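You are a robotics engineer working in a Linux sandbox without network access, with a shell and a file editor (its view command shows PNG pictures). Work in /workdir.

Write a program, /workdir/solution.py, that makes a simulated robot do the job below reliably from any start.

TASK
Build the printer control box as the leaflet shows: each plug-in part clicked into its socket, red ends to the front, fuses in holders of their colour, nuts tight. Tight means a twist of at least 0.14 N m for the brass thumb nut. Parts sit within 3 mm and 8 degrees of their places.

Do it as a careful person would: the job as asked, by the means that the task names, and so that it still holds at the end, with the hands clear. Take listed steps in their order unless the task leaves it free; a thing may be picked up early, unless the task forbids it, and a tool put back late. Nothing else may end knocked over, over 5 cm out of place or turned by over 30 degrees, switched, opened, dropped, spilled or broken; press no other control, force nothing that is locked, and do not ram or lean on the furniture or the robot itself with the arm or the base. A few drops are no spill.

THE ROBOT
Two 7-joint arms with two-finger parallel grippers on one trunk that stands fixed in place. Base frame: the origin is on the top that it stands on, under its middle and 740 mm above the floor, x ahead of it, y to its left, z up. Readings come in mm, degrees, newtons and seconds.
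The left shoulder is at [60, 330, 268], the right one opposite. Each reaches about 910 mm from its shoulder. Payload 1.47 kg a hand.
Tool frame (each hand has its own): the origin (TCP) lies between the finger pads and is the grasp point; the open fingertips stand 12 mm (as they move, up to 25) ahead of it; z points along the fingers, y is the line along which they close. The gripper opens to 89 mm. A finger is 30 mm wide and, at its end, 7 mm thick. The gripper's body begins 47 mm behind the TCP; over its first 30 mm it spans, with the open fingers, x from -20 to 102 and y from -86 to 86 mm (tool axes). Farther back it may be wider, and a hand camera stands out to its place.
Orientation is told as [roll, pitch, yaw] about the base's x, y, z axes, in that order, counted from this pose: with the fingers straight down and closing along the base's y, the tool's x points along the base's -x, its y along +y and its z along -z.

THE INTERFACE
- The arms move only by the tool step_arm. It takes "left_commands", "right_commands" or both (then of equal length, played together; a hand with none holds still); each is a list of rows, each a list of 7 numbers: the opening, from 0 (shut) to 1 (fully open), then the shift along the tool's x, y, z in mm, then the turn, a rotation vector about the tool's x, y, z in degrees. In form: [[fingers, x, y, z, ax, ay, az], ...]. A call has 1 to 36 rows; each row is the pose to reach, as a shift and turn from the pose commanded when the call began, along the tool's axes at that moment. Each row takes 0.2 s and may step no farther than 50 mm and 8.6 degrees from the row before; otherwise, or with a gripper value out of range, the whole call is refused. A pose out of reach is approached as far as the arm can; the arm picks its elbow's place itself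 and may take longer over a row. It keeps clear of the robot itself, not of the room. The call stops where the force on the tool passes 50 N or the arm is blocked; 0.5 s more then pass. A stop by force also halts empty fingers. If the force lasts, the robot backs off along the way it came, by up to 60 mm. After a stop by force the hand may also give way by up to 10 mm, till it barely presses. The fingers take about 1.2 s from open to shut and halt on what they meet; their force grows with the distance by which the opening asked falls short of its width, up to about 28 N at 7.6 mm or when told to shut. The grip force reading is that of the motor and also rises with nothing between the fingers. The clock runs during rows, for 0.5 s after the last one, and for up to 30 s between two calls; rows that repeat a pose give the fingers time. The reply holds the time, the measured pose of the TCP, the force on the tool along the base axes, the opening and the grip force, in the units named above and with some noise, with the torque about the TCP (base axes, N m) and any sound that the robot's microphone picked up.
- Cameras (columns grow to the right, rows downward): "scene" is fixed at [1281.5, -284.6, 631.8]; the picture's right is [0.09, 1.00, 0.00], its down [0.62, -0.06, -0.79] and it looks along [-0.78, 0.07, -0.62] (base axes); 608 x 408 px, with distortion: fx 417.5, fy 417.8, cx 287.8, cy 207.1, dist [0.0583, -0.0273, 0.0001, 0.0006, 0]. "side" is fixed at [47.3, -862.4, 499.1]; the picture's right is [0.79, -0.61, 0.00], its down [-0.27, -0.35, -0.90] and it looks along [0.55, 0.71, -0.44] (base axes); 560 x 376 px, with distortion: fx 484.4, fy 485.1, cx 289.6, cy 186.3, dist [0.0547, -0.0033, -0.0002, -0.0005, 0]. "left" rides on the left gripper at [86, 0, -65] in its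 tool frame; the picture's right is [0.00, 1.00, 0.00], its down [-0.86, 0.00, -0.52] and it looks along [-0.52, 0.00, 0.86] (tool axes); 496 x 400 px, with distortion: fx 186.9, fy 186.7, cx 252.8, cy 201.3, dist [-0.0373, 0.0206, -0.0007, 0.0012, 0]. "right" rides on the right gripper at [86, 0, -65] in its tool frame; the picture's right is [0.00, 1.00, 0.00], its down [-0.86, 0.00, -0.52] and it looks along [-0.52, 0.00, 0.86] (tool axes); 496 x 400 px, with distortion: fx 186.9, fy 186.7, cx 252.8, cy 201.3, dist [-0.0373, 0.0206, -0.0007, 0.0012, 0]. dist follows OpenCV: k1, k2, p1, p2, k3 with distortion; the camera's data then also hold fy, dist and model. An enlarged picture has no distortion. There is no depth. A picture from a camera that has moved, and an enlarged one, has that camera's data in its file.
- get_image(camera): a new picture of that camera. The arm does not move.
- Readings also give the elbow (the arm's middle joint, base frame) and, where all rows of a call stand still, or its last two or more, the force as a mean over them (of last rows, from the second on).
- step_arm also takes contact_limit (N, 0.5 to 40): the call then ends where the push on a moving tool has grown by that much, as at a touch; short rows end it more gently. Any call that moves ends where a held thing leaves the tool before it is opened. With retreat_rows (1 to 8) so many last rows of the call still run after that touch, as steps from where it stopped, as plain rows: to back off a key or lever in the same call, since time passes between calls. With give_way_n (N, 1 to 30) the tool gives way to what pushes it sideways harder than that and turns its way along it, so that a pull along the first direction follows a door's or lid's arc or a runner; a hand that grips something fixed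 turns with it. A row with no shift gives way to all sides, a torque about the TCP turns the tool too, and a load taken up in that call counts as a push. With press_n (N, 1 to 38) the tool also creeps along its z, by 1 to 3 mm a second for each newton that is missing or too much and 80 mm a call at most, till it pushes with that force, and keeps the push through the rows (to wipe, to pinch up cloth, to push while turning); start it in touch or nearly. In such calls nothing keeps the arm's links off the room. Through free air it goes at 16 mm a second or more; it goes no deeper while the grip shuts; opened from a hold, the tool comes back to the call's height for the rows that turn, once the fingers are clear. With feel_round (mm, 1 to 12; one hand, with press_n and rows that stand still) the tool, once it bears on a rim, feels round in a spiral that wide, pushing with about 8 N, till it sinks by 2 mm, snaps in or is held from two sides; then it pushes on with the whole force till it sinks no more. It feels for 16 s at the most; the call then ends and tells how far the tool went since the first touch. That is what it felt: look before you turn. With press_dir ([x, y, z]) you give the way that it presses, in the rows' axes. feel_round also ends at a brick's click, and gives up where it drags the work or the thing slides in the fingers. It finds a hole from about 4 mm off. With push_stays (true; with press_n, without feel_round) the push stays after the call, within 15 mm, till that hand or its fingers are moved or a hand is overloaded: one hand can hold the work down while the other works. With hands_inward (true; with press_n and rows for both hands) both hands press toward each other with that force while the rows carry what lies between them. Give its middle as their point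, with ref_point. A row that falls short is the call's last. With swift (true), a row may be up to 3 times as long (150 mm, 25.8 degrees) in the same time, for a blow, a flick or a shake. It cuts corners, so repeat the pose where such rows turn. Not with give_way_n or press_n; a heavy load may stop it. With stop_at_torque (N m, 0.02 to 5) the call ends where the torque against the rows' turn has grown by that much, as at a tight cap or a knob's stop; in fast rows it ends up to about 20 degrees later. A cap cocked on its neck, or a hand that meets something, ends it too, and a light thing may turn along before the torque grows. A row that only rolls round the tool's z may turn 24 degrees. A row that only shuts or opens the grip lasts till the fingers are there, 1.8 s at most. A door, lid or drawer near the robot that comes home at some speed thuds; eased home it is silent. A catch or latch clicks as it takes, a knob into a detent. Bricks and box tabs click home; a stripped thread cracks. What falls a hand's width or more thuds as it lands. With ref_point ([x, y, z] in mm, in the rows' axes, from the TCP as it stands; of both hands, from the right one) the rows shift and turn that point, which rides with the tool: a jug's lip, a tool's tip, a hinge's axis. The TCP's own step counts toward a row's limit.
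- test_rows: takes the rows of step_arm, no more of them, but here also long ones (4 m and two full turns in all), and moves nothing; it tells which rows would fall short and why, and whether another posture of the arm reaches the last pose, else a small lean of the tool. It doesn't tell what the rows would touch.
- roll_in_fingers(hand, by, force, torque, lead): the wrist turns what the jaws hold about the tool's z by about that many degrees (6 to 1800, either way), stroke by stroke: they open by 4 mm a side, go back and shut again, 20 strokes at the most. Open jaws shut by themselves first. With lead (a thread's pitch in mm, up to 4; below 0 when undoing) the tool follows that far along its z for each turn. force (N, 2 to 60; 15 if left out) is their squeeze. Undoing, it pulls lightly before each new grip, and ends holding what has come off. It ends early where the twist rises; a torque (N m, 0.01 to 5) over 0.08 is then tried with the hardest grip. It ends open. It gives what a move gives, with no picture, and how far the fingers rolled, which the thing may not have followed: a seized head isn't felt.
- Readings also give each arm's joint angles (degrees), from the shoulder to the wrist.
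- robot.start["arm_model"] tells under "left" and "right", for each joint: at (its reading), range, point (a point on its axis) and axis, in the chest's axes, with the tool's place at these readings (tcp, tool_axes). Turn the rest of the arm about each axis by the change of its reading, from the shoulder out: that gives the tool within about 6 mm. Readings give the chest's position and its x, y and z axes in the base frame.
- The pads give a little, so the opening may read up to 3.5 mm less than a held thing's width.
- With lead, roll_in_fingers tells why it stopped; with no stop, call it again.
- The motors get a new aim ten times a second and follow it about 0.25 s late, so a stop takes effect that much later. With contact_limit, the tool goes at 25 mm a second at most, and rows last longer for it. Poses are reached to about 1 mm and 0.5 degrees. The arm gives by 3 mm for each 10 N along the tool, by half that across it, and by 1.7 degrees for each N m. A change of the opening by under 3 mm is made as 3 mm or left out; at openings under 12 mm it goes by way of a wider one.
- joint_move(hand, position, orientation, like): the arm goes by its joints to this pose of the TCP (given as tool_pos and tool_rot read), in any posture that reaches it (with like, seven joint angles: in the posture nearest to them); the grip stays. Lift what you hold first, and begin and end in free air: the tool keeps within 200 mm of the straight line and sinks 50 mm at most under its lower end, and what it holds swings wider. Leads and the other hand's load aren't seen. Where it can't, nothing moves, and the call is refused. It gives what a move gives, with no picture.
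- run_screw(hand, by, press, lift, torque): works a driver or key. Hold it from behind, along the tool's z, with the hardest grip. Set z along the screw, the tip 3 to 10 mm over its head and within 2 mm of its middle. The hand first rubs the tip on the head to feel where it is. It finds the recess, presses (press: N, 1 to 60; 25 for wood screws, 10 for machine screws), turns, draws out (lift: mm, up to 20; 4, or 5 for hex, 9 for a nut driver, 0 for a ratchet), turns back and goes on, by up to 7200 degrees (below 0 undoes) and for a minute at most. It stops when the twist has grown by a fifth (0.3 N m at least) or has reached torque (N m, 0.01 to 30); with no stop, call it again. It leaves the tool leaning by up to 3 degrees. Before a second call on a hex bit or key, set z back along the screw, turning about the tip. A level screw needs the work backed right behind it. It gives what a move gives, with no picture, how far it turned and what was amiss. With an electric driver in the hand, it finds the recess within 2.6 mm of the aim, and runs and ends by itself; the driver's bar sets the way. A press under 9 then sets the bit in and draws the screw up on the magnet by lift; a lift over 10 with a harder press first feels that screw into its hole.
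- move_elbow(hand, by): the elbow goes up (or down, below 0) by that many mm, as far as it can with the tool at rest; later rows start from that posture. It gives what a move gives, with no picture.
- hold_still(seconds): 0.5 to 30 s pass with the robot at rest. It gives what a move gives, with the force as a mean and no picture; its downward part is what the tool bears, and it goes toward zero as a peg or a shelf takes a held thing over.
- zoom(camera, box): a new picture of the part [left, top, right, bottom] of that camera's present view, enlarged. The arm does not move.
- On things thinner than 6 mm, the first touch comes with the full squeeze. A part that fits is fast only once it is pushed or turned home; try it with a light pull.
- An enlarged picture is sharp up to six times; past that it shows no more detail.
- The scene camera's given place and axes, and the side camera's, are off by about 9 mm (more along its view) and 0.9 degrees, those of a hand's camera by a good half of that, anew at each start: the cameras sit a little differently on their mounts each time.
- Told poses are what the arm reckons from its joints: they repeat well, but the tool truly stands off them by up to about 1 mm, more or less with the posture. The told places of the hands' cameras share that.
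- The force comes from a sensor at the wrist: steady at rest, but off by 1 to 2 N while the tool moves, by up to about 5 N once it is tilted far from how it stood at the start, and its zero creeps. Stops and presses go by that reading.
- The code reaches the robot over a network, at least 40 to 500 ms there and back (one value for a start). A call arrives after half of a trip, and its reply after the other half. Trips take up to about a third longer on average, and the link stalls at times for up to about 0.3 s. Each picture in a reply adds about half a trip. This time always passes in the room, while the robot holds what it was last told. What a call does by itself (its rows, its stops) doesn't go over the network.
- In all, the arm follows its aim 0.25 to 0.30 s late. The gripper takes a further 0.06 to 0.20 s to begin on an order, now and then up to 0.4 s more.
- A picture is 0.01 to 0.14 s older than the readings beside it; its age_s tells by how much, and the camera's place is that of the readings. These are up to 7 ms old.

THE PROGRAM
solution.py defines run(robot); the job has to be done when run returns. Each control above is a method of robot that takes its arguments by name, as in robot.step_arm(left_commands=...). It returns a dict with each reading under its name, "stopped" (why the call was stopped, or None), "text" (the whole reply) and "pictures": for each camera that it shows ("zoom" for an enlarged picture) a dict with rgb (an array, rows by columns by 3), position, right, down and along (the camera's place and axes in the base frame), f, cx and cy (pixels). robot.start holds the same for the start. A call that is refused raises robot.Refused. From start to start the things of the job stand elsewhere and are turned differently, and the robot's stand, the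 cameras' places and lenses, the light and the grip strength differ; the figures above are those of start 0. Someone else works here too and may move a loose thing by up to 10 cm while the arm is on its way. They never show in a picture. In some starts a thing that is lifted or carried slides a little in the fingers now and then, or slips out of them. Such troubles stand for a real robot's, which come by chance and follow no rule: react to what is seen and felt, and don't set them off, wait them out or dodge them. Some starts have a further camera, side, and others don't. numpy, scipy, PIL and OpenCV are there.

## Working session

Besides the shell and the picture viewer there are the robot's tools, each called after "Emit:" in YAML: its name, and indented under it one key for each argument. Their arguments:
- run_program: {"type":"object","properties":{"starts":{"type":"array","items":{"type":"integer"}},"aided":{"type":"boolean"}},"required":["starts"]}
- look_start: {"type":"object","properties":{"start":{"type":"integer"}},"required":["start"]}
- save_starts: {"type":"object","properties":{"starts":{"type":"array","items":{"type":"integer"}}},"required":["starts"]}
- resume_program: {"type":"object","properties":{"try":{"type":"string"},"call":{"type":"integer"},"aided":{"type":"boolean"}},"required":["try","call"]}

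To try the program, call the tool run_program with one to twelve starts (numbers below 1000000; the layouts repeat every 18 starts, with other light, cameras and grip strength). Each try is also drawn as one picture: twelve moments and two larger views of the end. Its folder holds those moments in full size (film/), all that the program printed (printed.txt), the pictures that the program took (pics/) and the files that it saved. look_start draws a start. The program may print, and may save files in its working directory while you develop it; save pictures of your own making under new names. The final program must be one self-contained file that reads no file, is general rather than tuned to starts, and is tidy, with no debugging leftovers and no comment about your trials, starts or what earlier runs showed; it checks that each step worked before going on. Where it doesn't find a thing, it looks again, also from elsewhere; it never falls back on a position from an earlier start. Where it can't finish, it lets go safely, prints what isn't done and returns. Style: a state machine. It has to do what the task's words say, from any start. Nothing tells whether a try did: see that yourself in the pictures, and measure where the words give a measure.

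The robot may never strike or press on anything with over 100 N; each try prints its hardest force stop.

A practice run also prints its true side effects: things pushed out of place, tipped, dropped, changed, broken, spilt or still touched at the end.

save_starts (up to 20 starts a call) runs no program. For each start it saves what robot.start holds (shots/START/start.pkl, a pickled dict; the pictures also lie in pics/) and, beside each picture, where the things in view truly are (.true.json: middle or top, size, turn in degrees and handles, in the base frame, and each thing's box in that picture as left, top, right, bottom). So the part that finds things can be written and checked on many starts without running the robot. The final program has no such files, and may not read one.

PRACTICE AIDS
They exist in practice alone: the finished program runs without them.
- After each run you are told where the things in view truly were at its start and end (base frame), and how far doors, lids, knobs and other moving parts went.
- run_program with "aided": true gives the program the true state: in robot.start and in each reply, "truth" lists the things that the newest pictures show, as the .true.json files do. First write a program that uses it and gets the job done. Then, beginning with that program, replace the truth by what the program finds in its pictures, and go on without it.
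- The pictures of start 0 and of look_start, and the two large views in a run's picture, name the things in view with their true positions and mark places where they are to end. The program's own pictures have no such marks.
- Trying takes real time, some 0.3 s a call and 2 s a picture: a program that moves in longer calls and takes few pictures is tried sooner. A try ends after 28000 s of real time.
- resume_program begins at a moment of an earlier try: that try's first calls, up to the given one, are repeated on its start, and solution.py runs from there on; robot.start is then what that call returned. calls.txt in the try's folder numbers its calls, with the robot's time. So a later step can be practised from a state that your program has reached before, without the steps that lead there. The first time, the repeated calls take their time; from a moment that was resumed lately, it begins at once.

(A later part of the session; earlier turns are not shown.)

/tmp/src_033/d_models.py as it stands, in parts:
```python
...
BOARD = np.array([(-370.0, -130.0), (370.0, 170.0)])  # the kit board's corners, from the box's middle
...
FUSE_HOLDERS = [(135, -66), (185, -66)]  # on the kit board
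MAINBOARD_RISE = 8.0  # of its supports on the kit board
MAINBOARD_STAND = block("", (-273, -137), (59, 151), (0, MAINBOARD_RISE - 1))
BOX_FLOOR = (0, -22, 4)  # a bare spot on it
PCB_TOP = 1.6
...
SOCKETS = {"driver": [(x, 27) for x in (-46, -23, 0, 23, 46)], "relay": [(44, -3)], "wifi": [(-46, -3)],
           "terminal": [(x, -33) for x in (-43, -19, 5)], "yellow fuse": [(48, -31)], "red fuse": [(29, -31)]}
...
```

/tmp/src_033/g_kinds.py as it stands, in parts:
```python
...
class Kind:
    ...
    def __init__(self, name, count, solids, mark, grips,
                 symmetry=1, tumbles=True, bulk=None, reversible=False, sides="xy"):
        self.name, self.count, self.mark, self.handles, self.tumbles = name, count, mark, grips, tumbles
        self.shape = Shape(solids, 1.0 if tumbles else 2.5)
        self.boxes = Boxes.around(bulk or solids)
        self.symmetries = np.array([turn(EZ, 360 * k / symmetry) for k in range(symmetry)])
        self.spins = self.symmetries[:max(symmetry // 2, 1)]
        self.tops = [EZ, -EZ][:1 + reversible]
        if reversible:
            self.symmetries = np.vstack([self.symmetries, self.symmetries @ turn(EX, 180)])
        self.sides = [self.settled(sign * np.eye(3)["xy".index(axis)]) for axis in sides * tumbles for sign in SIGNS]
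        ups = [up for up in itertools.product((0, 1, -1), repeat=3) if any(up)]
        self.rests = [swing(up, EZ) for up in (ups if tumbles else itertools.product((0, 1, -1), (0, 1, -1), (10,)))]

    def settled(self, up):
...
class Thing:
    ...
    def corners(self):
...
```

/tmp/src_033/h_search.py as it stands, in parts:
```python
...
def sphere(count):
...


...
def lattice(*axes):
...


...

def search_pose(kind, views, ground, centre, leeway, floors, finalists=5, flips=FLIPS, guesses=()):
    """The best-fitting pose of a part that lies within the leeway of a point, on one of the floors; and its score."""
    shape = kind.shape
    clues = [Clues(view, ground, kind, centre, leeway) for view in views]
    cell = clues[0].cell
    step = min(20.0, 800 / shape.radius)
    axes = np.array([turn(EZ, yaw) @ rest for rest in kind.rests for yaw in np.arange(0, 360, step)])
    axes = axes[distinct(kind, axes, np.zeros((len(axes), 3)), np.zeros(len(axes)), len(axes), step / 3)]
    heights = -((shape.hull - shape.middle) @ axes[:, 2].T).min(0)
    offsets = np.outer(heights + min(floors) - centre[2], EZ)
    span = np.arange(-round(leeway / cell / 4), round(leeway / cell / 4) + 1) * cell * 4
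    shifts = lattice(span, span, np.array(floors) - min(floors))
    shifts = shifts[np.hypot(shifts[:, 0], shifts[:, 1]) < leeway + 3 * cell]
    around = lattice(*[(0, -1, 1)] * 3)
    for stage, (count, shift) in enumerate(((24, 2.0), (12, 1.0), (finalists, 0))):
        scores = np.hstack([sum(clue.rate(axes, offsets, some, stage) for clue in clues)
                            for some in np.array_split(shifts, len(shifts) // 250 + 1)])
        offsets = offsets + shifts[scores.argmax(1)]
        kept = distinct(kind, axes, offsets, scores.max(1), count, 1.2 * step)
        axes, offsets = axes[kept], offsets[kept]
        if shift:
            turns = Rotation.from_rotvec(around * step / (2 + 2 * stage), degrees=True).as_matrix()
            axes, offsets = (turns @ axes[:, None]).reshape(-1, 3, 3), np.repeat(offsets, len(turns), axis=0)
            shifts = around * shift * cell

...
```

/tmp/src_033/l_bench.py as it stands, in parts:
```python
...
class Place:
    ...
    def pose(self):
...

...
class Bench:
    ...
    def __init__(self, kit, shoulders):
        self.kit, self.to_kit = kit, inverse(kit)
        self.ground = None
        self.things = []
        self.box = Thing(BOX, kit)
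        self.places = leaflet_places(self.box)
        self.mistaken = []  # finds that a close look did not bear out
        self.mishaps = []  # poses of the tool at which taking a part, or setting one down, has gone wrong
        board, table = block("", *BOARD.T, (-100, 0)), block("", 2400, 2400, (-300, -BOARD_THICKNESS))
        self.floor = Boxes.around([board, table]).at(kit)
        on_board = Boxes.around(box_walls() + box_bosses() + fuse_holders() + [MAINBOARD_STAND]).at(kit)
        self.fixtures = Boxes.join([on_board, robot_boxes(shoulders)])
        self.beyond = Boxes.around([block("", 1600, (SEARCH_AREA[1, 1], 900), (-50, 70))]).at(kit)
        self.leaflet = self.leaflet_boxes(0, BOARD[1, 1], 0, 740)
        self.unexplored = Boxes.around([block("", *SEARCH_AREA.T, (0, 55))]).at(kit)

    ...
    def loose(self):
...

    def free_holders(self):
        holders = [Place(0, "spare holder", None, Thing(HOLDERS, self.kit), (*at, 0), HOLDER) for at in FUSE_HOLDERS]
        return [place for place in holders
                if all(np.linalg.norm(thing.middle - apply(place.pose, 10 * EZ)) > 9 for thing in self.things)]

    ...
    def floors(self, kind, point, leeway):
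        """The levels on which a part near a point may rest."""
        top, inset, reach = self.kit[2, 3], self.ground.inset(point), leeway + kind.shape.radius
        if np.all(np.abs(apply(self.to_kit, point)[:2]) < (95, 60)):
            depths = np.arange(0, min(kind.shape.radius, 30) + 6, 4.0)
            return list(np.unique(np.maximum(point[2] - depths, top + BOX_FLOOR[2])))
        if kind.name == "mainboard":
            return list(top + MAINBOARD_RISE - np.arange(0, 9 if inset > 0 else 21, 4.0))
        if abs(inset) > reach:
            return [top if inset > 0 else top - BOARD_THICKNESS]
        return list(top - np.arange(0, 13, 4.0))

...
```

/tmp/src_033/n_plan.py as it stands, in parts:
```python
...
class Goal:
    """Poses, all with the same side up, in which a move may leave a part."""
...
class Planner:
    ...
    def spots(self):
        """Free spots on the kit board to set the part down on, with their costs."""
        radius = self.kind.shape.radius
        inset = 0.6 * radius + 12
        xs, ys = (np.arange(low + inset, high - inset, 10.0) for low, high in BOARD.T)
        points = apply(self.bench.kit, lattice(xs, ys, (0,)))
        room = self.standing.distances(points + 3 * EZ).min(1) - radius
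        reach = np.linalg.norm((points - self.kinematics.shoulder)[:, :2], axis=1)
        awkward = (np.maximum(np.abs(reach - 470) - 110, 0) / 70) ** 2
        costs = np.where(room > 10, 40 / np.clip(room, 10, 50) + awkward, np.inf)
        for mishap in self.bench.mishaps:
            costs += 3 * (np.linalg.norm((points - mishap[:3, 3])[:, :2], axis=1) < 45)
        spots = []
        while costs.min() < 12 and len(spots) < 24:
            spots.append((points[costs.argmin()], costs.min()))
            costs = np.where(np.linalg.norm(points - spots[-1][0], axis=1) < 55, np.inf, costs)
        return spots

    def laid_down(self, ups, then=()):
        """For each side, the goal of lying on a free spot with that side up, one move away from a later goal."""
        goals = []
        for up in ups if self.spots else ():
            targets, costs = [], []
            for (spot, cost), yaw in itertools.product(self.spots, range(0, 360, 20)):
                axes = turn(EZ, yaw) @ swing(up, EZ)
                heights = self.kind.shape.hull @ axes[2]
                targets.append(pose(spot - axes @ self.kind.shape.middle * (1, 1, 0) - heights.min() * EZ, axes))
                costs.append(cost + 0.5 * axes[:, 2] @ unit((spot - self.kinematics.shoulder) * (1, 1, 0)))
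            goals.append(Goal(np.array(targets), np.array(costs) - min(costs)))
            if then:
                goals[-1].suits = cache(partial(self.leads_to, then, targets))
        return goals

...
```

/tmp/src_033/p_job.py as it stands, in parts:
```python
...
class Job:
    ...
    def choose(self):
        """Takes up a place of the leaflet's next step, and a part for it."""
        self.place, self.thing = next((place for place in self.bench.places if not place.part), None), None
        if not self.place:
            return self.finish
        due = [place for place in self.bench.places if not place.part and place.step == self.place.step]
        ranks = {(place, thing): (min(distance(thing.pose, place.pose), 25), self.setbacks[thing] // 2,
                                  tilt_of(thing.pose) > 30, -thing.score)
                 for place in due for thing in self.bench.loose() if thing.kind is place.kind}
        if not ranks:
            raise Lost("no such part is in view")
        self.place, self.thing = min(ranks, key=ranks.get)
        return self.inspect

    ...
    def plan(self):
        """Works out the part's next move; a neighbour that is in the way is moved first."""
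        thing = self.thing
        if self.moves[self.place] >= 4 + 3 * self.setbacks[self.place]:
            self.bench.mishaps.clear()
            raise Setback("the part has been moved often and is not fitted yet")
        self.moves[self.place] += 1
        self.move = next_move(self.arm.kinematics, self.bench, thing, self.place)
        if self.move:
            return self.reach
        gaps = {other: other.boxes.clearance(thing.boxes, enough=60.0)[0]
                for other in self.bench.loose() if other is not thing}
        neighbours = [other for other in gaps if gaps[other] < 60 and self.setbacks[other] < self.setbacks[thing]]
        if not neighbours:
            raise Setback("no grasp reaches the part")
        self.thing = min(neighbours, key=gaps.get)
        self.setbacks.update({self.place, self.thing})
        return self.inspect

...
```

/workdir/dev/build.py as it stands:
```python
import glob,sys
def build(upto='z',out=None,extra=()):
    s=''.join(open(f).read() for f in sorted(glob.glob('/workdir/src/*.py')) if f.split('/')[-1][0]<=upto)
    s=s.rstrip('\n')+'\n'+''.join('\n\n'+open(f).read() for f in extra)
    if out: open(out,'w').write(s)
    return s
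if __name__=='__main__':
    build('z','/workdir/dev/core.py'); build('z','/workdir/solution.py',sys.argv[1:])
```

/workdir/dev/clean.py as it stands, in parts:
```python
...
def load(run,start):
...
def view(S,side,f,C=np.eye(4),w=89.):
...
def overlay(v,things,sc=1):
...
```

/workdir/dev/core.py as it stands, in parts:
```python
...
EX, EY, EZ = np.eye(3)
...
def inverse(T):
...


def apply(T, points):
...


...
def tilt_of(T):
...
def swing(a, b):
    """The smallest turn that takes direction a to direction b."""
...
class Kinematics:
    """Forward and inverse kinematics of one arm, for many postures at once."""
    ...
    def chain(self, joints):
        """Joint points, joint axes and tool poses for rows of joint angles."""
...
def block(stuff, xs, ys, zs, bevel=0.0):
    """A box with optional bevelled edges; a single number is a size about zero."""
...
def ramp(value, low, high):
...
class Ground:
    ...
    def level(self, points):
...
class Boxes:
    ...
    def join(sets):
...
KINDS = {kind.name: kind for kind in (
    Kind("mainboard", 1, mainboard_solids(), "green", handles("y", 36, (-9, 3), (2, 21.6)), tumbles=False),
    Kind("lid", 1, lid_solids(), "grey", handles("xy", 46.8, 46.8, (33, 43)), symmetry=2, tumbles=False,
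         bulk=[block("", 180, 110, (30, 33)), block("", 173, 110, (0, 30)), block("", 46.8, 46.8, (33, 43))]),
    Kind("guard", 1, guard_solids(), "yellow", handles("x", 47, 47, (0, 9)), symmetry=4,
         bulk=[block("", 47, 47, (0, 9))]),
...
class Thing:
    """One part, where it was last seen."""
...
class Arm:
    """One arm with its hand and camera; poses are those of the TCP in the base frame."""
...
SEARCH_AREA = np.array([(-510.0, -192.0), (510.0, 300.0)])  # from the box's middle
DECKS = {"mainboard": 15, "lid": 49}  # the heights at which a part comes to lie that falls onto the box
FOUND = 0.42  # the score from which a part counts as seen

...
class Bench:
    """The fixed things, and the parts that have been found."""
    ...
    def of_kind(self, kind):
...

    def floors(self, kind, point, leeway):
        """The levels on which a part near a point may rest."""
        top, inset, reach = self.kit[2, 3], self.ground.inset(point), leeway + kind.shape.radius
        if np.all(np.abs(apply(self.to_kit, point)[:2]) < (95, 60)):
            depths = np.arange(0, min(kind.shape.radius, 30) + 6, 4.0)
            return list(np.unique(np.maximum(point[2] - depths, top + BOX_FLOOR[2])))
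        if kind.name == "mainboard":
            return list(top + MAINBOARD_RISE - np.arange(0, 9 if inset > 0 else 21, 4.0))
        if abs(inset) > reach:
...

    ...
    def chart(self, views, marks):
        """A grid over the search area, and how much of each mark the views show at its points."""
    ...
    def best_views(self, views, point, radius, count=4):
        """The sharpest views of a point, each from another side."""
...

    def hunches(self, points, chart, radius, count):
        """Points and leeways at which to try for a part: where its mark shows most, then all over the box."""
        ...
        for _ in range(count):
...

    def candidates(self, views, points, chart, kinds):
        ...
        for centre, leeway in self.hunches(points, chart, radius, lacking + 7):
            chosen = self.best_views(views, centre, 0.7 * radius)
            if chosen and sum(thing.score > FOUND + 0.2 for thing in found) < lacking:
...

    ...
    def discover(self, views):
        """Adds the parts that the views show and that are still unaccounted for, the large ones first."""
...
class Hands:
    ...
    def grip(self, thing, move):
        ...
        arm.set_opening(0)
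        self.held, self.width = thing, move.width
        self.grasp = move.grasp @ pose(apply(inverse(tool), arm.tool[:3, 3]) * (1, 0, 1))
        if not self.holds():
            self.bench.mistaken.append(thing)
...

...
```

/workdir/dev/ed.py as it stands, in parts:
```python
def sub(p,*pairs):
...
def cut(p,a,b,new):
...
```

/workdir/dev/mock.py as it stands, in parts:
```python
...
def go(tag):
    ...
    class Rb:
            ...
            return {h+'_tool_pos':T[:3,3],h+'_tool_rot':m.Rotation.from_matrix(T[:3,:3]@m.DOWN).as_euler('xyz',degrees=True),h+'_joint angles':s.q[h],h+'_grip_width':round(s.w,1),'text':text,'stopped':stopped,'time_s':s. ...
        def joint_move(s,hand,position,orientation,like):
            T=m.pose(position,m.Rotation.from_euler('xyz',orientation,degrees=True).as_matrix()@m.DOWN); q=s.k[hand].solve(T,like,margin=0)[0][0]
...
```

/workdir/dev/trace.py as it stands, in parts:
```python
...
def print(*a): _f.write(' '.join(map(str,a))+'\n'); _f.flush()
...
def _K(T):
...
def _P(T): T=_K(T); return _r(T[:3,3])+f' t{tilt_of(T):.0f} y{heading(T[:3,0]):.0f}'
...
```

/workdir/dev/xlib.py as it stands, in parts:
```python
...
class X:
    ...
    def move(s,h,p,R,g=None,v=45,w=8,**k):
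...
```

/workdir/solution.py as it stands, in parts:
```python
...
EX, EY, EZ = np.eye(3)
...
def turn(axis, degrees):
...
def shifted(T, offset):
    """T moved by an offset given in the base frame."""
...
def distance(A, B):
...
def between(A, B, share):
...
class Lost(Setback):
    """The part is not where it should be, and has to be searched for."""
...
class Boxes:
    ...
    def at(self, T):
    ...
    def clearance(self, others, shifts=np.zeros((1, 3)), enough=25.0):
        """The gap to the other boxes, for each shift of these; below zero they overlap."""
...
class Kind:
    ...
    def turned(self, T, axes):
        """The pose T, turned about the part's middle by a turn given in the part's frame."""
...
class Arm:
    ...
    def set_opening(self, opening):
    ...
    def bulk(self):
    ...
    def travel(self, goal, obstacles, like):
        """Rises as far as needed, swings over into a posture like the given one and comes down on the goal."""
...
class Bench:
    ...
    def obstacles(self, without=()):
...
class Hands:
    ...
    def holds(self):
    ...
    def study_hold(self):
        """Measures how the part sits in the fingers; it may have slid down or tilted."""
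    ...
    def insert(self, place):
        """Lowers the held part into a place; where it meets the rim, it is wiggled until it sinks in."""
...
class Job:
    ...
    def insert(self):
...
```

```bash
cd /workdir && cat > /tmp/t2.py <<'E'
from clean import *
import time
S,F=load('033',5402); D=pickle.load(open('/tmp/b5402.pkl','rb')); K,C=D['K'],D['C']
def bench():
    B=Bench(K,[Kinematics(S,h).shoulder for h in('left','right')]); B.ground=D['ground']; B.leaflet=D['leaflet']; B.things=[Thing(KINDS[k],T) for k,T in D['things'] if k!='mainboard']; return B
ims=[]
for a,b in((112,143),(144,223),(224,311),(312,361)):
    sv=[view(S,'left',F[n],C) for n in F if a<=n<=b]; B=bench(); kind=KINDS['mainboard']
    pts,ch=B.chart(sv,['green'])
    print([(apply(B.to_kit,c).round().tolist(),round(l)) for c,l in B.hunches(pts,ch['green'],kind.shape.radius,8)])
    t=time.time(); n=len(B.things); B.discover(sv); print(round(time.time()-t),[(x.kind.name,round(x.score,2),apply(B.to_kit,x.middle).round(),round(tilt_of(x.pose))) for x in B.things[n:]])
    c=apply(K,(-46,0,45)); 
    for v in B.best_views(sv,c,50)[:2]: ims.append(overlay(v,B.things[n:],.65))
print(apply(inverse(K),[562,283,58]))
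cv2.imwrite('/tmp/o.png',np.vstack([np.hstack(ims[:4]),np.hstack(ims[4:8])]))
E
dev/py /tmp/t2.py
```

```text
[([-66.0, -21.0, 23.0], 32)]
11 []
[([-66.0, -21.0, 23.0], 32)]
16 []
[([-57.0, -12.0, 23.0], 32)]
13 []
[([-66.0, -24.0, 23.0], 32), ([-153.0, -51.0, 23.0], 32)]
14 []
[-44.49331569  13.33652163  52.34649181]
```

View /tmp/o.png

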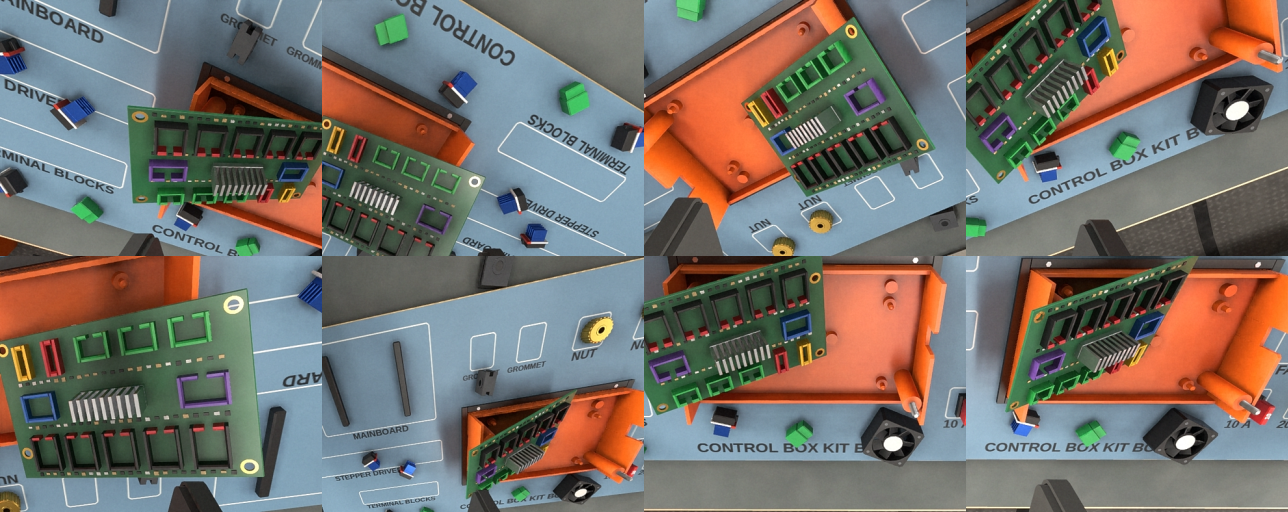

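```bash
cd /workdir && cat dev/ed.py; PYTHONPATH=dev python3 - <<'E'
from ed import sub
sub('src/g_kinds.py','''        ups = [up for up in itertools.product((0, 1, -1), repeat=3) if any(up)]
        self.rests = [swing(up, EZ) for up in (ups if tumbles else itertools.product((0, 1, -1), (0, 1, -1), (10,)))]
''','')
sub('src/h_search.py','''def search_pose(''','''def rests(kind, floors):
    """The ways in which a part may lie; a flat one leans far only where the ground is uneven."""
    if kind.tumbles:
        ups = lattice(*[(0, 1, -1)] * 3)[1:]
    else:
        ups = sphere(300)[:60] if np.ptp(floors) > 36 else lattice((0, 1, -1), (0, 1, -1), (10,))
    return [swing(up, EZ) for up in ups]


def search_pose(''')
sub('src/h_search.py','for rest in kind.rests for','for rest in rests(kind, floors) for')
sub('src/h_search.py','len(shifts) // 250 + 1','len(shifts) * len(axes) // 100000 + 1')
sub('src/l_bench.py','''        self.mishaps = []  #''','''        self.fallen = set()  # the flat kinds of which a part has slipped, so that it may lean on anything
        self.mishaps = []  #''')
sub('src/l_bench.py','''        if np.all(np.abs(apply(self.to_kit, point)[:2]) < (95, 60)):
''','''        if kind in self.fallen:
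            return list(np.arange(self.ground.level(point), top + 50, 8.0))
        if np.all(np.abs(apply(self.to_kit, point)[:2]) < (95, 60)):
''')
E
python3 dev/build.py; cat > /tmp/t3.py <<'E'
from clean import *
import time
S,F=load('033',5402); D=pickle.load(open('/tmp/b5402.pkl','rb')); K,C=D['K'],D['C']
def bench():
    B=Bench(K,[Kinematics(S,h).shoulder for h in('left','right')]); B.ground=D['ground']; B.leaflet=D['leaflet']; B.things=[Thing(KINDS[k],T) for k,T in D['things'] if k!='mainboard']; return B
for a,b in((112,143),(144,223),(224,311),(312,361)):
    sv=[view(S,'left',F[n],C) for n in F if a<=n<=b]; B=bench(); kind=KINDS['mainboard']; B.fallen.add(kind)
    pts,ch=B.chart(sv,['green'])
    c,l=next(B.hunches(pts,ch['green'],kind.shape.radius,8))
    for dz,l in((0,32),(12,55)):
        t=time.time(); cc=c+dz*EZ; vs=B.best_views(sv,cc,.7*kind.shape.radius)
        x=Thing(kind,*search_pose(kind,vs,B.ground,cc,l,B.floors(kind,cc,l),3,()))
        print(a,l,round(time.time()-t),round(x.score,2),apply(B.to_kit,x.middle).round(),round(tilt_of(x.pose)),(x.corners[:,2].min()-K[2,3]).round())
E
dev/py /tmp/t3.py
```

```text
def sub(p,*pairs):
    p='/workdir/'+p; s=open(p).read()
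    for a,b in zip(pairs[::2],pairs[1::2]):
        assert s.count(a)==1,(p,s.count(a),a)
        s=s.replace(a,b)
    open(p,'w').write(s)
def cut(p,a,b,new):
    p='/workdir/'+p; s=open(p).read(); i=s.index(a); j=s.index(b,i) if b else len(s)
    open(p,'w').write(s[:i]+new+s[j:])
112 32 10 0.55 [-44.  14.  53.] 28 4.0
112 55 15 0.55 [-44.  14.  53.] 28 4.0
144 32 7 0.58 [-44.  14.  52.] 28 4.0
144 55 15 0.47 [-44.  14.  52.] 28 4.0
224 32 7 0.55 [-44.  14.  53.] 28 5.0
224 55 15 0.58 [-44.  14.  53.] 28 5.0
312 32 7 0.54 [-44.  13.  52.] 28 4.0
312 55 14 0.53 [-44.  14.  53.] 28 4.0
```

```bash
cd /workdir && PYTHONPATH=dev python3 - <<'E'
from ed import sub,cut
sub('src/l_bench.py','''        self.fallen = set()  # the flat kinds of which a part has slipped, so that it may lean on anything
''','''        self.handled = set()  # the kinds of which a part has been in the hand
''','''DECKS = {"mainboard": 15, "lid": 49}  # the heights at which a part comes to lie that falls onto the box
''','''DECKS = {"mainboard": 5, "lid": 33}  # the heights at which a part comes to lie that falls onto these
''')
cut('src/l_bench.py','    def floors(self','        if kind.name == "mainboard"','''    def may_lean(self, kind):
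        """Whether this is a large part that may have fallen onto anything."""
        return kind in self.handled and not kind.tumbles

    def floors(self, kind, point, leeway):
        """The levels on which a part near a point may rest."""
        top, inset, reach = self.kit[2, 3], self.ground.inset(point), leeway + kind.shape.radius
        if self.may_lean(kind):
            return list(np.arange(self.ground.level(point), top + 50, 8.0))
        if np.all(np.abs(apply(self.to_kit, point)[:2]) < (95, 60)) or (kind.tumbles and point[2] > top + 22):
            depths = np.arange(0, min(kind.shape.radius, 30) + 6, 4.0)
            return list(np.unique(np.maximum(point[2] - depths, top + 2)))
''')
cut('src/l_bench.py','    def hunches(self','            chosen = self.best_views','''    def hunches(self, points, chart, kind, count):
        """Points and leeways at which to try for a part: where its mark shows most, then all over the large parts."""
        radius = kind.shape.radius
        rise, leeway = (26, 52) if self.may_lean(kind) else (0 if kind.tumbles else radius / 6, 4 + radius / 3)
        chart = cv2.GaussianBlur(chart, (0, 0), radius / 8) - cv2.GaussianBlur(chart, (0, 0), radius / 3)
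        for _ in range(count):
            peak = np.unravel_index(np.argmax(chart), chart.shape)
            if chart[peak] > 0.02:
                yield points[peak] + rise * EZ, leeway
            chart[np.linalg.norm(points - points[peak], axis=2) < 1.1 * radius] = 0
        for name, height in DECKS.items() if kind.tumbles and kind in self.handled else ():
            spots = lattice(np.linspace(-70, 70, 6), np.linspace(-39, 39, 4), (height + 9,))
            for deck, spot in itertools.product(self.of_kind(KINDS[name]), spots):
                yield apply(deck.pose, spot), 18

    def candidates(self, views, points, chart, kinds):
        """The best pose of any of these kinds for each hunch, until enough of them fit well."""
        radius = max(kind.shape.radius for kind in kinds)
        lacking, found = sum(map(self.lacking, kinds)), []
        for centre, leeway in self.hunches(points, chart, kinds[0], lacking + 7):
''')
sub('src/o_hands.py','''        self.held, self.width = thing, move.width
''','''        self.held, self.width = thing, move.width
        self.bench.handled.add(thing.kind)
''')
E
python3 dev/build.py; dev/py -c "
from core import *
print([(k.name,round(k.shape.radius,1),k.mark) for k in KINDS.values()])"
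```

```text
[('mainboard', np.float64(82.8), 'green'), ('lid', np.float64(106.1), 'grey'), ('guard', np.float64(33.5), 'yellow'), ('fan', np.float64(28.7), 'black'), ('nut', np.float64(11.4), 'brass'), ('driver', np.float64(15.2), 'blue'), ('relay', np.float64(15.7), 'blue'), ('terminal', np.float64(13.5), 'green'), ('red fuse', np.float64(13.4), 'red'), ('yellow fuse', np.float64(13.4), 'yellow'), ('wifi', np.float64(15.4), 'purple'), ('grommet', np.float64(17.1), 'black')]
```

```bash
cd /workdir && cat > /tmp/pathstat.py <<'E'
_call2=Arm.call
def call(self,control,**a):
    q=self.joints; r=_call2(self,control,**a)
    if control=='joint_move' and _J[0].hands and _J[0].hands.held:
        h=_J[0].hands; T=self.kinematics.chain(np.linspace(q,self.joints,15))[2]
        p=np.array([apply(_K(t@inverse(h.grasp)),h.held.kind.shape.middle) for t in T])
        print('  PATH',h.held.kind.name.replace(' ',''),' '.join(f'{v:.0f}' for v in p.ravel()))
    return r
Arm.call=call
E
cat > /tmp/ps.py <<'E'
import glob,re,numpy as np,sys
P=[];S=[];moves=0
for L in range(18):
    for l in open(f'/tmp/mock/{L}/log.txt'):
        if l.startswith('  PATH'): P.append(np.array(l.split()[2:],float).reshape(-1,3))
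        moves+=l.startswith('  plan')
        m=re.match(r'  plan .*-> \((\S+) (\S+)',l)
        if m: S.append((float(m[1]),float(m[2])))
S=np.array(S); ln=np.concatenate([np.linalg.norm(np.diff(p,axis=0),axis=1) for p in P]); Q=np.vstack([p[1:] for p in P])
print('moves',moves,'stagings',len(S),'y<-90',np.mean(S[:,1]<-90).round(2),'y>130',np.mean(S[:,1]>130).round(2),'path m',ln.sum()/18e3)
for y in(-90,-130,-170,-210): print('share y<',y,(ln[Q[:,1]<y].sum()/ln.sum()).round(3))
print('z pct',[ (ln[Q[:,2]>z].sum()/ln.sum()).round(2) for z in(80,110,150,200,300)], 'behind',(ln[Q[:,1]>220].sum()/ln.sum()).round(3))
E
python3 dev/build.py dev/trace.py /tmp/pathstat.py; (time OMP_NUM_THREADS=1 python3 dev/mock.py $(seq 0 17)) > /tmp/mock0.txt 2>&1; cat /tmp/mock0.txt; python3 /tmp/ps.py
```

```text
L0: moves 34 slips 0 The control box is built. | END 1682.287663919412 cpu 50.005181506 MB 179
L1: moves 39 slips 0 The control box is built. | END 1844.281841141568 cpu 102.262510971 MB 178
L2: moves 38 slips 0 The control box is built. | END 1852.7499038914548 cpu 59.278475993 MB 214
L3: moves 36 slips 0 The control box is built. | END 1730.8276998876418 cpu 56.762653914 MB 214
L4: moves 33 slips 0 The control box is built. | END 1606.9851289669705 cpu 39.57347767 MB 210
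multiprocessing.pool.RemoteTraceback: 
"""
Traceback (most recent call last):
  File "/workdir/dev/mock.py", line 9, in go
    D=pickle.load(open(f'/workdir/dev/benches/{n}.pkl','rb')); S=dict(D['start']); S['pictures']=pickle.load(open(f'/workdir/shots/{n}/start.pkl','rb'))['pictures']
                  ~~~~^^^^^^^^^^^^^^^^^^^^^^^^^^^^^^^^^^^^^^
FileNotFoundError: [Errno 2] No such file or directory: '/workdir/dev/benches/5.pkl'
"""

The above exception was the direct cause of the following exception:

Traceback (most recent call last):
  File "/workdir/dev/mock.py", line 66, in <module>
    for s in p.imap(go,sys.argv[1:] or sorted(int(os.path.basename(f)[:-4]) for f in glob.glob('/workdir/dev/benches/*.pkl'))): print(s,flush=True)
             ~~~~~~^^^^^^^^^^^^^^^^^^^^^^^^^^^^^^^^^^^^^^^^^^^^^^^^^^^^^^^^^^^^^^^^^^^^^^^^^^^^^^^^^^^^^^^^^^^^^^^^^^^^^^^^^^^
FileNotFoundError: [Errno 2] No such file or directory: '/workdir/dev/benches/5.pkl'

real	2m41.554s
user	5m16.536s
sys	0m1.537s
moves 576 stagings 243 y<-90 0.56 y>130 0.23 path m 2.249377444029682
share y< -90 0.145
share y< -130 0.012
share y< -170 0.003
share y< -210 0.001
z pct [np.float64(0.46), np.float64(0.09), np.float64(0.0), np.float64(0.0), np.float64(0.0)] behind 0.0
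```

```bash
cd /workdir && ls dev/benches; sed -i "s/for L in range(18):/for L in sorted(int(f.split('\/')[-1][:-4]) for f in glob.glob('\/workdir\/dev\/benches\/*.pkl')):/" /tmp/ps.py; (time OMP_NUM_THREADS=1 timeout 570 python3 dev/mock.py $(ls dev/benches | sed 's/.pkl//' | awk '$1>4')) 2>&1 | cut -c1-150; python3 /tmp/ps.py
```

```text
0.pkl
1.pkl
10.pkl
11.pkl
12.pkl
13.pkl
14.pkl
15.pkl
16.pkl
17.pkl
2.pkl
3.pkl
4.pkl
6.pkl
7.pkl
8.pkl
9.pkl
L10: moves 35 slips 0 The control box is built. | END 1734.6945753595433 cpu 48.382482506 MB 178
L11: moves 36 slips 0 The control box is built. | END 1744.5788363066156 cpu 54.907687264 MB 179
L12: moves 35 slips 0 The control box is built. | END 1732.936042470105 cpu 46.431783038 MB 211
L13: moves 37 slips 0 The control box is built. | END 1798.8122559236201 cpu 50.286055166 MB 212
L14: moves 37 slips 0 The control box is built. | END 1784.8041520878853 cpu 41.051908588 MB 208
L15: moves 33 slips 0 The control box is built. | END 1631.1126161076745 cpu 41.289441979 MB 211
L16: moves 37 slips 0 The control box is built. | END 1780.6654123633575 cpu 55.370738175 MB 210
L17: moves 38 slips 0 The control box is built. | END 1836.430178857149 cpu 65.102075282 MB 213
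L6: moves 36 slips 0 The control box is built. | END 1724.4632191229846 cpu 37.912691359 MB 208
L7: moves 38 slips 0 The control box is built. | END 1846.8969556868426 cpu 76.462611289 MB 211
L8: moves 35 slips 0 The control box is built. | END 1708.3973195030003 cpu 45.638455628 MB 185
L9: moves 35 slips 0 The control box is built. | END 1702.7217842066484 cpu 52.433566896 MB 211

real	5m33.026s
user	10m10.796s
sys	0m4.766s
moves 612 stagings 263 y<-90 0.57 y>130 0.24 path m 7.528107775581019
share y< -90 0.151
share y< -130 0.034
share y< -170 0.011
share y< -210 0.005
z pct [np.float64(0.44), np.float64(0.1), np.float64(0.01), np.float64(0.0), np.float64(0.0)] behind 0.0
```

```bash
cd /workdir && grep -n "MAINBOARD_STAND\|MAINBOARD_RISE" src/*.py; PYTHONPATH=dev python3 - <<'E'
from ed import sub,cut
sub('src/d_models.py','''MAINBOARD_RISE = 8.0  # of its supports on the kit board
MAINBOARD_STAND = block("", (-273, -137), (59, 151), (0, MAINBOARD_RISE - 1))
''','''MAINBOARD_HOME = (-205, 105, 8)  # on its supports on the kit board
MAINBOARD_STAND = block("", (-273, -137), (59, 151), (0, 7))
''')
sub('src/l_bench.py','top + MAINBOARD_RISE -','top + MAINBOARD_HOME[2] -',
'''        if np.all(np.abs(apply(self.to_kit, point)[:2]) < (95, 60)) or (kind.tumbles and point[2] > top + 22):''',
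'''        if self.is_over_box(point) or (kind.tumbles and point[2] > top + 22):''',
'''    def free_holders(self):''','''    def is_over_box(self, point, size=(190, 120)):
        return np.all(2 * np.abs(apply(self.to_kit, point)[:2]) < size)

    def is_trapped(self, thing):
        """Whether a part has fallen between the fitted mainboard and a wall of the open box."""
        fitted = [place.name for place in self.places if place.part and place.name in DECKS]
        return fitted == ["mainboard"] and self.is_over_box(thing.middle) > self.is_over_box(thing.middle, (130, 88))

    def update_plugs(self):
        """The parts that are plugged into the mainboard are wherever that is."""
        for board, place in itertools.product(self.of_kind(KINDS["mainboard"]), self.places):
            if place.part and place.kind.name in SOCKETS:
                place.part.pose = board.pose @ pose(place.offset)

    def free_holders(self):''')
sub('src/n_plan.py','''        goals = []
        for up in ups if self.spots else ():''','''        if self.kind.name == "mainboard":
            return [Goal(self.bench.kit @ [pose(MAINBOARD_HOME)], np.zeros(1))]
        goals = []
        for up in ups if self.spots else ():''',
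'''        costs = np.where(room > 10, 40 / np.clip(room, 10, 50) + awkward, np.inf)
''','''        near_edge = ramp(apply(self.bench.to_kit, points)[:, 1], -50, BOARD[0, 1])
        costs = np.where(room > 10, 40 / np.clip(room, 10, 50) + awkward + near_edge, np.inf)
''')
sub('src/p_job.py','''        """Takes up a place of the leaflet's next step, and a part for it."""
''','''        """Takes up a place of the leaflet's next step, and a part for it; a large part goes into a cleared box."""
''','''            return self.finish
        due = [''','''            return self.finish
        self.bench.update_plugs()
        strays = [thing for thing in self.bench.loose() if thing.kind.tumbles and self.bench.is_over_box(thing.middle)]
        if strays and not self.place.kind.tumbles:
            self.thing = strays[0]
            return self.inspect
        due = [''','''            return self.reach
        gaps = {''','''            return self.reach
        if self.bench.is_trapped(thing) and self.setbacks[thing]:
            board = self.bench.places[0]
            self.thing, board.part = board.part, None
            return self.inspect
        gaps = {''')
E
python3 dev/build.py dev/trace.py /tmp/pathstat.py; grep -h "^  plan" /tmp/mock/{0,1,2,3,4,6,7,8,9,10,11,12,13,14,15,16,17}/log.txt | sed 's/.* c\([0-9.]*\) ->.*/\1/' | awk '{s+=$1; if($1>15)n++} END {print s/NR, n, NR}'; (OMP_NUM_THREADS=1 python3 dev/mock.py > /tmp/mock1.txt 2>&1; echo done >> /tmp/mock1.txt) > /dev/null 2>&1 &
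sleep 545; cut -c1-110 /tmp/mock1.txt
```

```text
src/d_models.py:9:MAINBOARD_RISE = 8.0  # of its supports on the kit board
src/d_models.py:10:MAINBOARD_STAND = block("", (-273, -137), (59, 151), (0, MAINBOARD_RISE - 1))
src/l_bench.py:110:        on_board = Boxes.around(box_walls() + box_bosses() + fuse_holders() + [MAINBOARD_STAND]).at(kit)
src/l_bench.py:161:            return list(top + MAINBOARD_RISE - np.arange(0, 9 if inset > 0 else 21, 4.0))
5.08317 22 612
L0: moves 34 slips 0 The control box is built. | END 1663.2968884881475 cpu 54.477242825 MB 178
L1: moves 39 slips 0 The control box is built. | END 1836.4437071510154 cpu 120.963675856 MB 178
L2: moves 38 slips 0 The control box is built. | END 1858.8954487649041 cpu 63.106524082 MB 214
L3: moves 36 slips 0 The control box is built. | END 1744.0436344031643 cpu 67.030416661 MB 215
L4: moves 33 slips 0 The control box is built. | END 1635.9357685080167 cpu 47.996587277 MB 211
L6: moves 36 slips 0 The control box is built. | END 1748.0643087262333 cpu 43.019864988 MB 208
L7: moves 38 slips 0 The control box is built. | END 1842.7167319397406 cpu 76.505391189 MB 212
L8: moves 35 slips 0 The control box is built. | END 1729.9742609290709 cpu 49.599955646 MB 186
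L9: moves 35 slips 0 The control box is built. | END 1697.5726322672822 cpu 53.535735055 MB 212
L10: moves 35 slips 0 The control box is built. | END 1723.6553375529948 cpu 57.439186784 MB 213
L11: moves 36 slips 0 The control box is built. | END 1748.932142772795 cpu 64.485023661 MB 221
L12: moves 35 slips 0 The control box is built. | END 1706.9543825197277 cpu 52.092404396 MB 212
L13: moves 37 slips 0 The control box is built. | END 1793.341874858431 cpu 52.371324246 MB 212
L14: moves 37 slips 0 The control box is built. | END 1774.096763724985 cpu 45.494125528 MB 208
L15: moves 33 slips 0 The control box is built. | END 1623.603542352124 cpu 45.905193347 MB 212
L16: moves 37 slips 0 The control box is built. | END 1780.6654123633575 cpu 58.367921623 MB 211
```

```bash
cd /workdir && sleep 30; tail -2 /tmp/mock1.txt | cut -c1-110; python3 /tmp/ps.py; grep -h "^  plan" /tmp/mock/{0,1,2,3,4,6,7,8,9,10,11,12,13,14,15,16,17}/log.txt | sed 's/.* c\([0-9.]*\) ->.*/\1/' | awk '{s+=$1; if($1>15)n++} END {print s/NR, n, NR}'; cat dev/sum.sh dev/show.sh dev/mp.py
```

```text
L17: moves 38 slips 0 The control box is built. | END 1835.0163074892446 cpu 73.584466119 MB 213
done
moves 612 stagings 263 y<-90 0.28 y>130 0.34 path m 7.852978415538864
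share y< -90 0.076
share y< -130 0.018
share y< -170 0.008
share y< -210 0.003
z pct [np.float64(0.49), np.float64(0.13), np.float64(0.02), np.float64(0.0), np.float64(0.0)] behind 0.006
5.25294 21 612
#!/bin/bash
# sum.sh RUN : short digest: setbacks with call numbers
for d in /workdir/runs/$1*; do echo "## $(basename $d)"; awk '/^   #/{n=$1} /^[^ =]/{print n, $0} /REFUSED/{print n, substr($0,1,60)}' $d/log.txt | head -${3:-22} | cut -c1-${2:-110}; done
#!/bin/bash
# show.sh RUN_start from to
awk -v a=$2 -v b=$3 '/^   #/{n=substr($1,2)+0} n>=a&&n<=b' /workdir/runs/$1/log.txt | grep -Ev "${4:-zzzz}" | sed -E 's/^ +//; s/ (step|join) / /; s/ [0-9]+s / /; s/ +/ /g' | cut -c1-${5:-170}
"""mp.py scale cols RUN:n[r] ...  -> /tmp/o.png"""
from pics import *
sc=float(sys.argv[1]); cache={}; ims=[]
for a in sys.argv[3:]:
    run,ks=a.split(':')
    P=load(run)
    for k in ks.split(','): ims.append(draw(P[int(k.rstrip('r'))],sc,raw=k.endswith('r')))
save(ims,min(int(sys.argv[2]),len(ims)))
```

```bash
cd /workdir && cat > dev/stress.py <<'E'
# usage: stress.py SEED layout=MODE ...  (L: large parts fall near the box, S: plug parts fall into the box or on the lid, G: gap only)
import sys,pickle,glob; sys.path.insert(0,'/workdir/dev'); import build
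plan={}
for a in sys.argv[2:]:
    l,mode=a.split('='); K=pickle.load(open(f'/workdir/dev/benches/{l}.pkl','rb'))['K']; plan[(float(K[0,3]),float(K[1,3]))]=(mode,int(l)+100*int(sys.argv[1]))
open('/tmp/stress.py','w').write(f'_plan={plan!r}\n'+'''
_S={}; _given=[]
def _setup(job):
    mode,seed=_plan[min(_plan,key=lambda k:np.linalg.norm(job.bench.kit[:2,3]-k))]; rng=np.random.default_rng(seed)
    if mode=='L':
        keep=('mainboard','lid','fan','guard'); drops={'mainboard':['path']*3,'lid':['path']*3,'fan':['path'],'guard':['path']}
    else:
        names=['driver 1','driver 5','relay','wifi','terminal 1','terminal 2','yellow fuse','red fuse','grommet 1']; keep=['mainboard']+names
        kinds=list(rng.permutation(['gap','gap','lid']+['box']*6 if mode=='S' else ['gap']*5+['no']*4)); drops={n:[k]*(k!='no') for n,k in zip(names,kinds)}
    job.bench.places=[p for p in job.bench.places if p.name in keep]; _S.update(rng=rng,drops=drops); print('MODE',mode)
_choose=Job.choose
def choose(self):
    if not _S: _setup(self)
    return _choose(self)
Job.choose=choose
_loose=Bench.loose
Bench.loose=lambda s:[t for t in _loose(s) if t not in _given]
_recover=Job.recover
def recover(self,e):
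    if self.place and self.setbacks[self.place]>=6+3*(not self.place.kind.tumbles) and not self.hands.held:
        print('GIVEUP',self.place.name)
        if not self.place.kind.tumbles: return self.finish
        _given.append(self.thing); self.bench.places.remove(self.place); self.hands.rise(); return self.choose
    return _recover(self,e)
Job.recover=recover
_carry=Hands.carry
def carry(self,move,height):
    job=_J[0]; B=self.bench; rng=_S['rng']
    if move.place is job.place and _S['drops'].get(job.place.name):
        how=_S['drops'][job.place.name].pop(); kind=self.held.kind; T=move.target.copy()
        if how=='path':
            d=distance(move.start,T); f=min(rng.uniform(15,150 if not kind.tumbles else 100)/d,.9); T=between(T,move.start,f)
            T=kind.turned(T,turn(EZ,rng.uniform(-25,25)))
        else:
            p=apply(B.kit,(rng.choice((-78,78)),rng.uniform(-25,25),0)) if how=='gap' else apply(B.kit,(rng.uniform(-70,70),rng.uniform(-45,45),0)) if how=='box' else apply(B.of_kind(KINDS['lid'])[0].pose,(rng.choice((-55,55)),rng.uniform(-20,20),0))
            T[:2,3]=p[:2]
        goal=T@self.grasp; obs=B.obstacles([self.held])
        while self.arm.bulk().at(goal).clearance(obs)[0]<12: goal=shifted(goal,5*EZ)
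        if how=='box': goal[2,3]=max(goal[2,3],B.kit[2,3]+rng.uniform(70,100))
        try: self.arm.travel(goal,obs,move.postures[1])
        except Setback as e:
            if 'reach' not in str(e): raise
        else:
            print('DROP',job.place.name,how,_P(goal@inverse(self.grasp)))
            self.arm.set_opening(self.arm.width+14); self.arm.set_opening(0); _S['fell']=kind
            if not self.holds(): raise Lost('dropped')
            self.study_hold()
    _carry(self,move,height)
Hands.carry=carry
_disc=Bench.discover
def discover(self,views):
    n=len(self.things); _disc(self,views)
    for t in self.things[n:]:
        if _S.get('fell') is t.kind: _S['first']=t
Bench.discover=discover
_choose2=Job.choose
def choose(self):
    r=_choose2(self); t=_S.get('first')
    if self.thing and t in self.bench.loose() and t.kind is self.thing.kind: self.thing=t
    return r
Job.choose=choose
''')
build.build('z','/workdir/solution.py',['/workdir/dev/trace.py','/tmp/stress.py'])
E
python3 dev/build.py; python3 dev/lint.py; python3 dev/wrap.py
# offline check of the trapped-part flow in the mock
cat > /tmp/trap.py <<'E'
_ch=Job.choose; _done=[]
def choose(self):
    B=self.bench
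    if not _done and B.places[7].part:
        _done.append(1); t=B.of_kind(KINDS['terminal'])[0]; R=turn(EX,90); c=np.array([-77.5,-9,10.]); t.pose=B.kit@pose(c-R@t.kind.shape.middle,R); t.score=2
    return _ch(self)
Job.choose=choose
E
python3 dev/build.py dev/trace.py /tmp/trap.py; OMP_NUM_THREADS=1 python3 dev/mock.py 0 12; grep -v "^   #\|^   pic\|refind\|study" /tmp/mock/0/log.txt | sed -n '/no grasp/,/yellow/p' | cut -c1-120 | head -60
```

```text
2560 lines; >120: 0 >130: 0 >140: 0 max 120 triple blanks 0
=== MANUAL
L0: moves 37 slips 0 terminal 1: no grasp reaches the part | The control box is built. | END 1821.6459874776258 cpu 153.029705406 MB 179
L12: moves 39 slips 0 terminal 1: no grasp reaches the part | The control box is built. | END 1889.4703629512717 cpu 153.659787016 MB 179
terminal 1: no grasp reaches the part
== terminal 1 call 533 t 824 cpu 83
  inspect 1.00 (-77.5 1.5 10.1) t90 y-0 err(95.8 -11.7 4.1) tt92
  inspect 1.00 (0.0 0.0 10.0) t0 y-0 err(205.6 -106.4 1.9) tt0
  plan w12 open22 0/0 c1.6 -> (-205.0 105.0 8.0) t0 y-0
== mainboard call 563 t 871 cpu 130
  inspect 1.00 (-77.5 1.5 10.1) t90 y-0 err(95.8 -11.7 4.1) tt92
  plan w21 open31 10/10 c9.1 -> (-23.4 148.4 6.5) t91 y-38
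== mainboard call 590 t 910 cpu 133
  inspect 1.00 (-205.0 105.0 8.0) t0 y0 err(0.6 -1.5 -0.1) tt0
  plan w12 open22 0/0 c1.6 -> mainboard
  insert True calls 5 off(-0.0 0.0 0.0)
== terminal 1 call 620 t 955 cpu 133
  inspect 1.00 (-182.3 6.7 6.6) t91 y63 err(0.5 -0.6 0.5) tt92
  plan w15 open25 16/75 c8.8 -> (40.2 -110.0 -0.0) t0 y-158
  inspect 1.00 (40.2 -110.0 -0.0) t0 y-158 err(215.6 6.7 4.7) tt92
  plan w15 open25 0/0 c1.6 -> terminal 1
  insert True calls 5 off(-0.0 -0.0 0.0)
== terminal 2 call 675 t 1047 cpu 136
  inspect 1.00 (-167.4 -109.1 6.2) t89 y-42 err(1.0 -0.4 0.3) tt92
  plan w15 open25 11/9 c2.8 -> (-156.7 0.1 6.5) t91 y-18
  inspect 1.00 (-156.7 0.1 6.5) t91 y-18 err(13.5 -12.5 0.2) tt92
  plan w15 open25 21/70 c10.3 -> (100.1 -110.0 -0.0) t0 y-178
  inspect 1.00 (100.1 -110.0 0.0) t0 y-178 err(275.6 6.7 4.7) tt92
  plan w12 open22 0/0 c4.3 -> terminal 2
  insert True calls 5 off(0.0 -0.0 0.0)
== terminal 3 call 751 t 1171 cpu 142
  inspect 1.00 (-23.5 148.4 6.5) t91 y-38 err(143.4 137.5 0.2) tt92
  plan w15 open25 1/1 c1.3 -> (-19.6 142.4 6.5) t91 y-78
  inspect 1.00 (-19.6 142.4 6.5) t91 y-78 err(143.5 137.5 0.2) tt92
  plan w15 open25 21/70 c8.4 -> (100.1 -110.0 -0.0) t0 y-178
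  inspect 1.00 (100.1 -110.0 0.0) t0 y-178 err(275.6 6.7 4.7) tt92
  plan w12 open22 0/0 c4.4 -> terminal 3
  insert True calls 5 off(0.0 -0.0 0.0)
== yellow fuse call 826 t 1297 cpu 149
```

```bash
cd /workdir && python3 dev/stress.py 1 0=L 2=L 7=L 9=L 13=L 16=L 1=S 8=S 10=S 15=S 4=G 12=G && (OMP_NUM_THREADS=1 timeout 200 python3 dev/mock.py 0 4 | cut -c1-600)
```

```text
L0: moves 10 slips 0 rd: the part does not sit squarely in the fingers | DROP mainboard path (-130.3 66.7 73.7) t0 y5 | mainboard: the part does not sit squarely in the fingers | DROP lid path (111.7 47.8 73.7) t0 y21 | lid: the part does not sit squarely in the fingers | DROP lid path (99.0 42.4 59.5) t0 y-16 | DROP fan path (93.8 -0.3 64.2) t0 y79 | fan: the part does not sit squarely in the fingers | DROP guard path (63.7 4.8 72.9) t0 y-77 | The control box is built. | END 565.7621452549462 cpu 5.883356819 MB 150
L4: moves 22 slips 0 ngers | DROP driver 5 gap (78.0 16.2 61.6) t0 y-0 | driver 5: the part does not sit squarely in the fingers | DROP yellow fuse gap (78.0 -21.7 76.6) t0 y-0 | yellow fuse: the part does not sit squarely in the fingers | DROP red fuse gap (-78.0 12.8 66.6) t0 y-0 | red fuse: the part does not sit squarely in the fingers | DROP grommet 1 gap (78.0 16.3 59.0) t0 y180 | grommet 1: the part does not sit squarely in the fingers | The control box is built. | END 1087.032222663683 cpu 29.172387502 MB 170
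```

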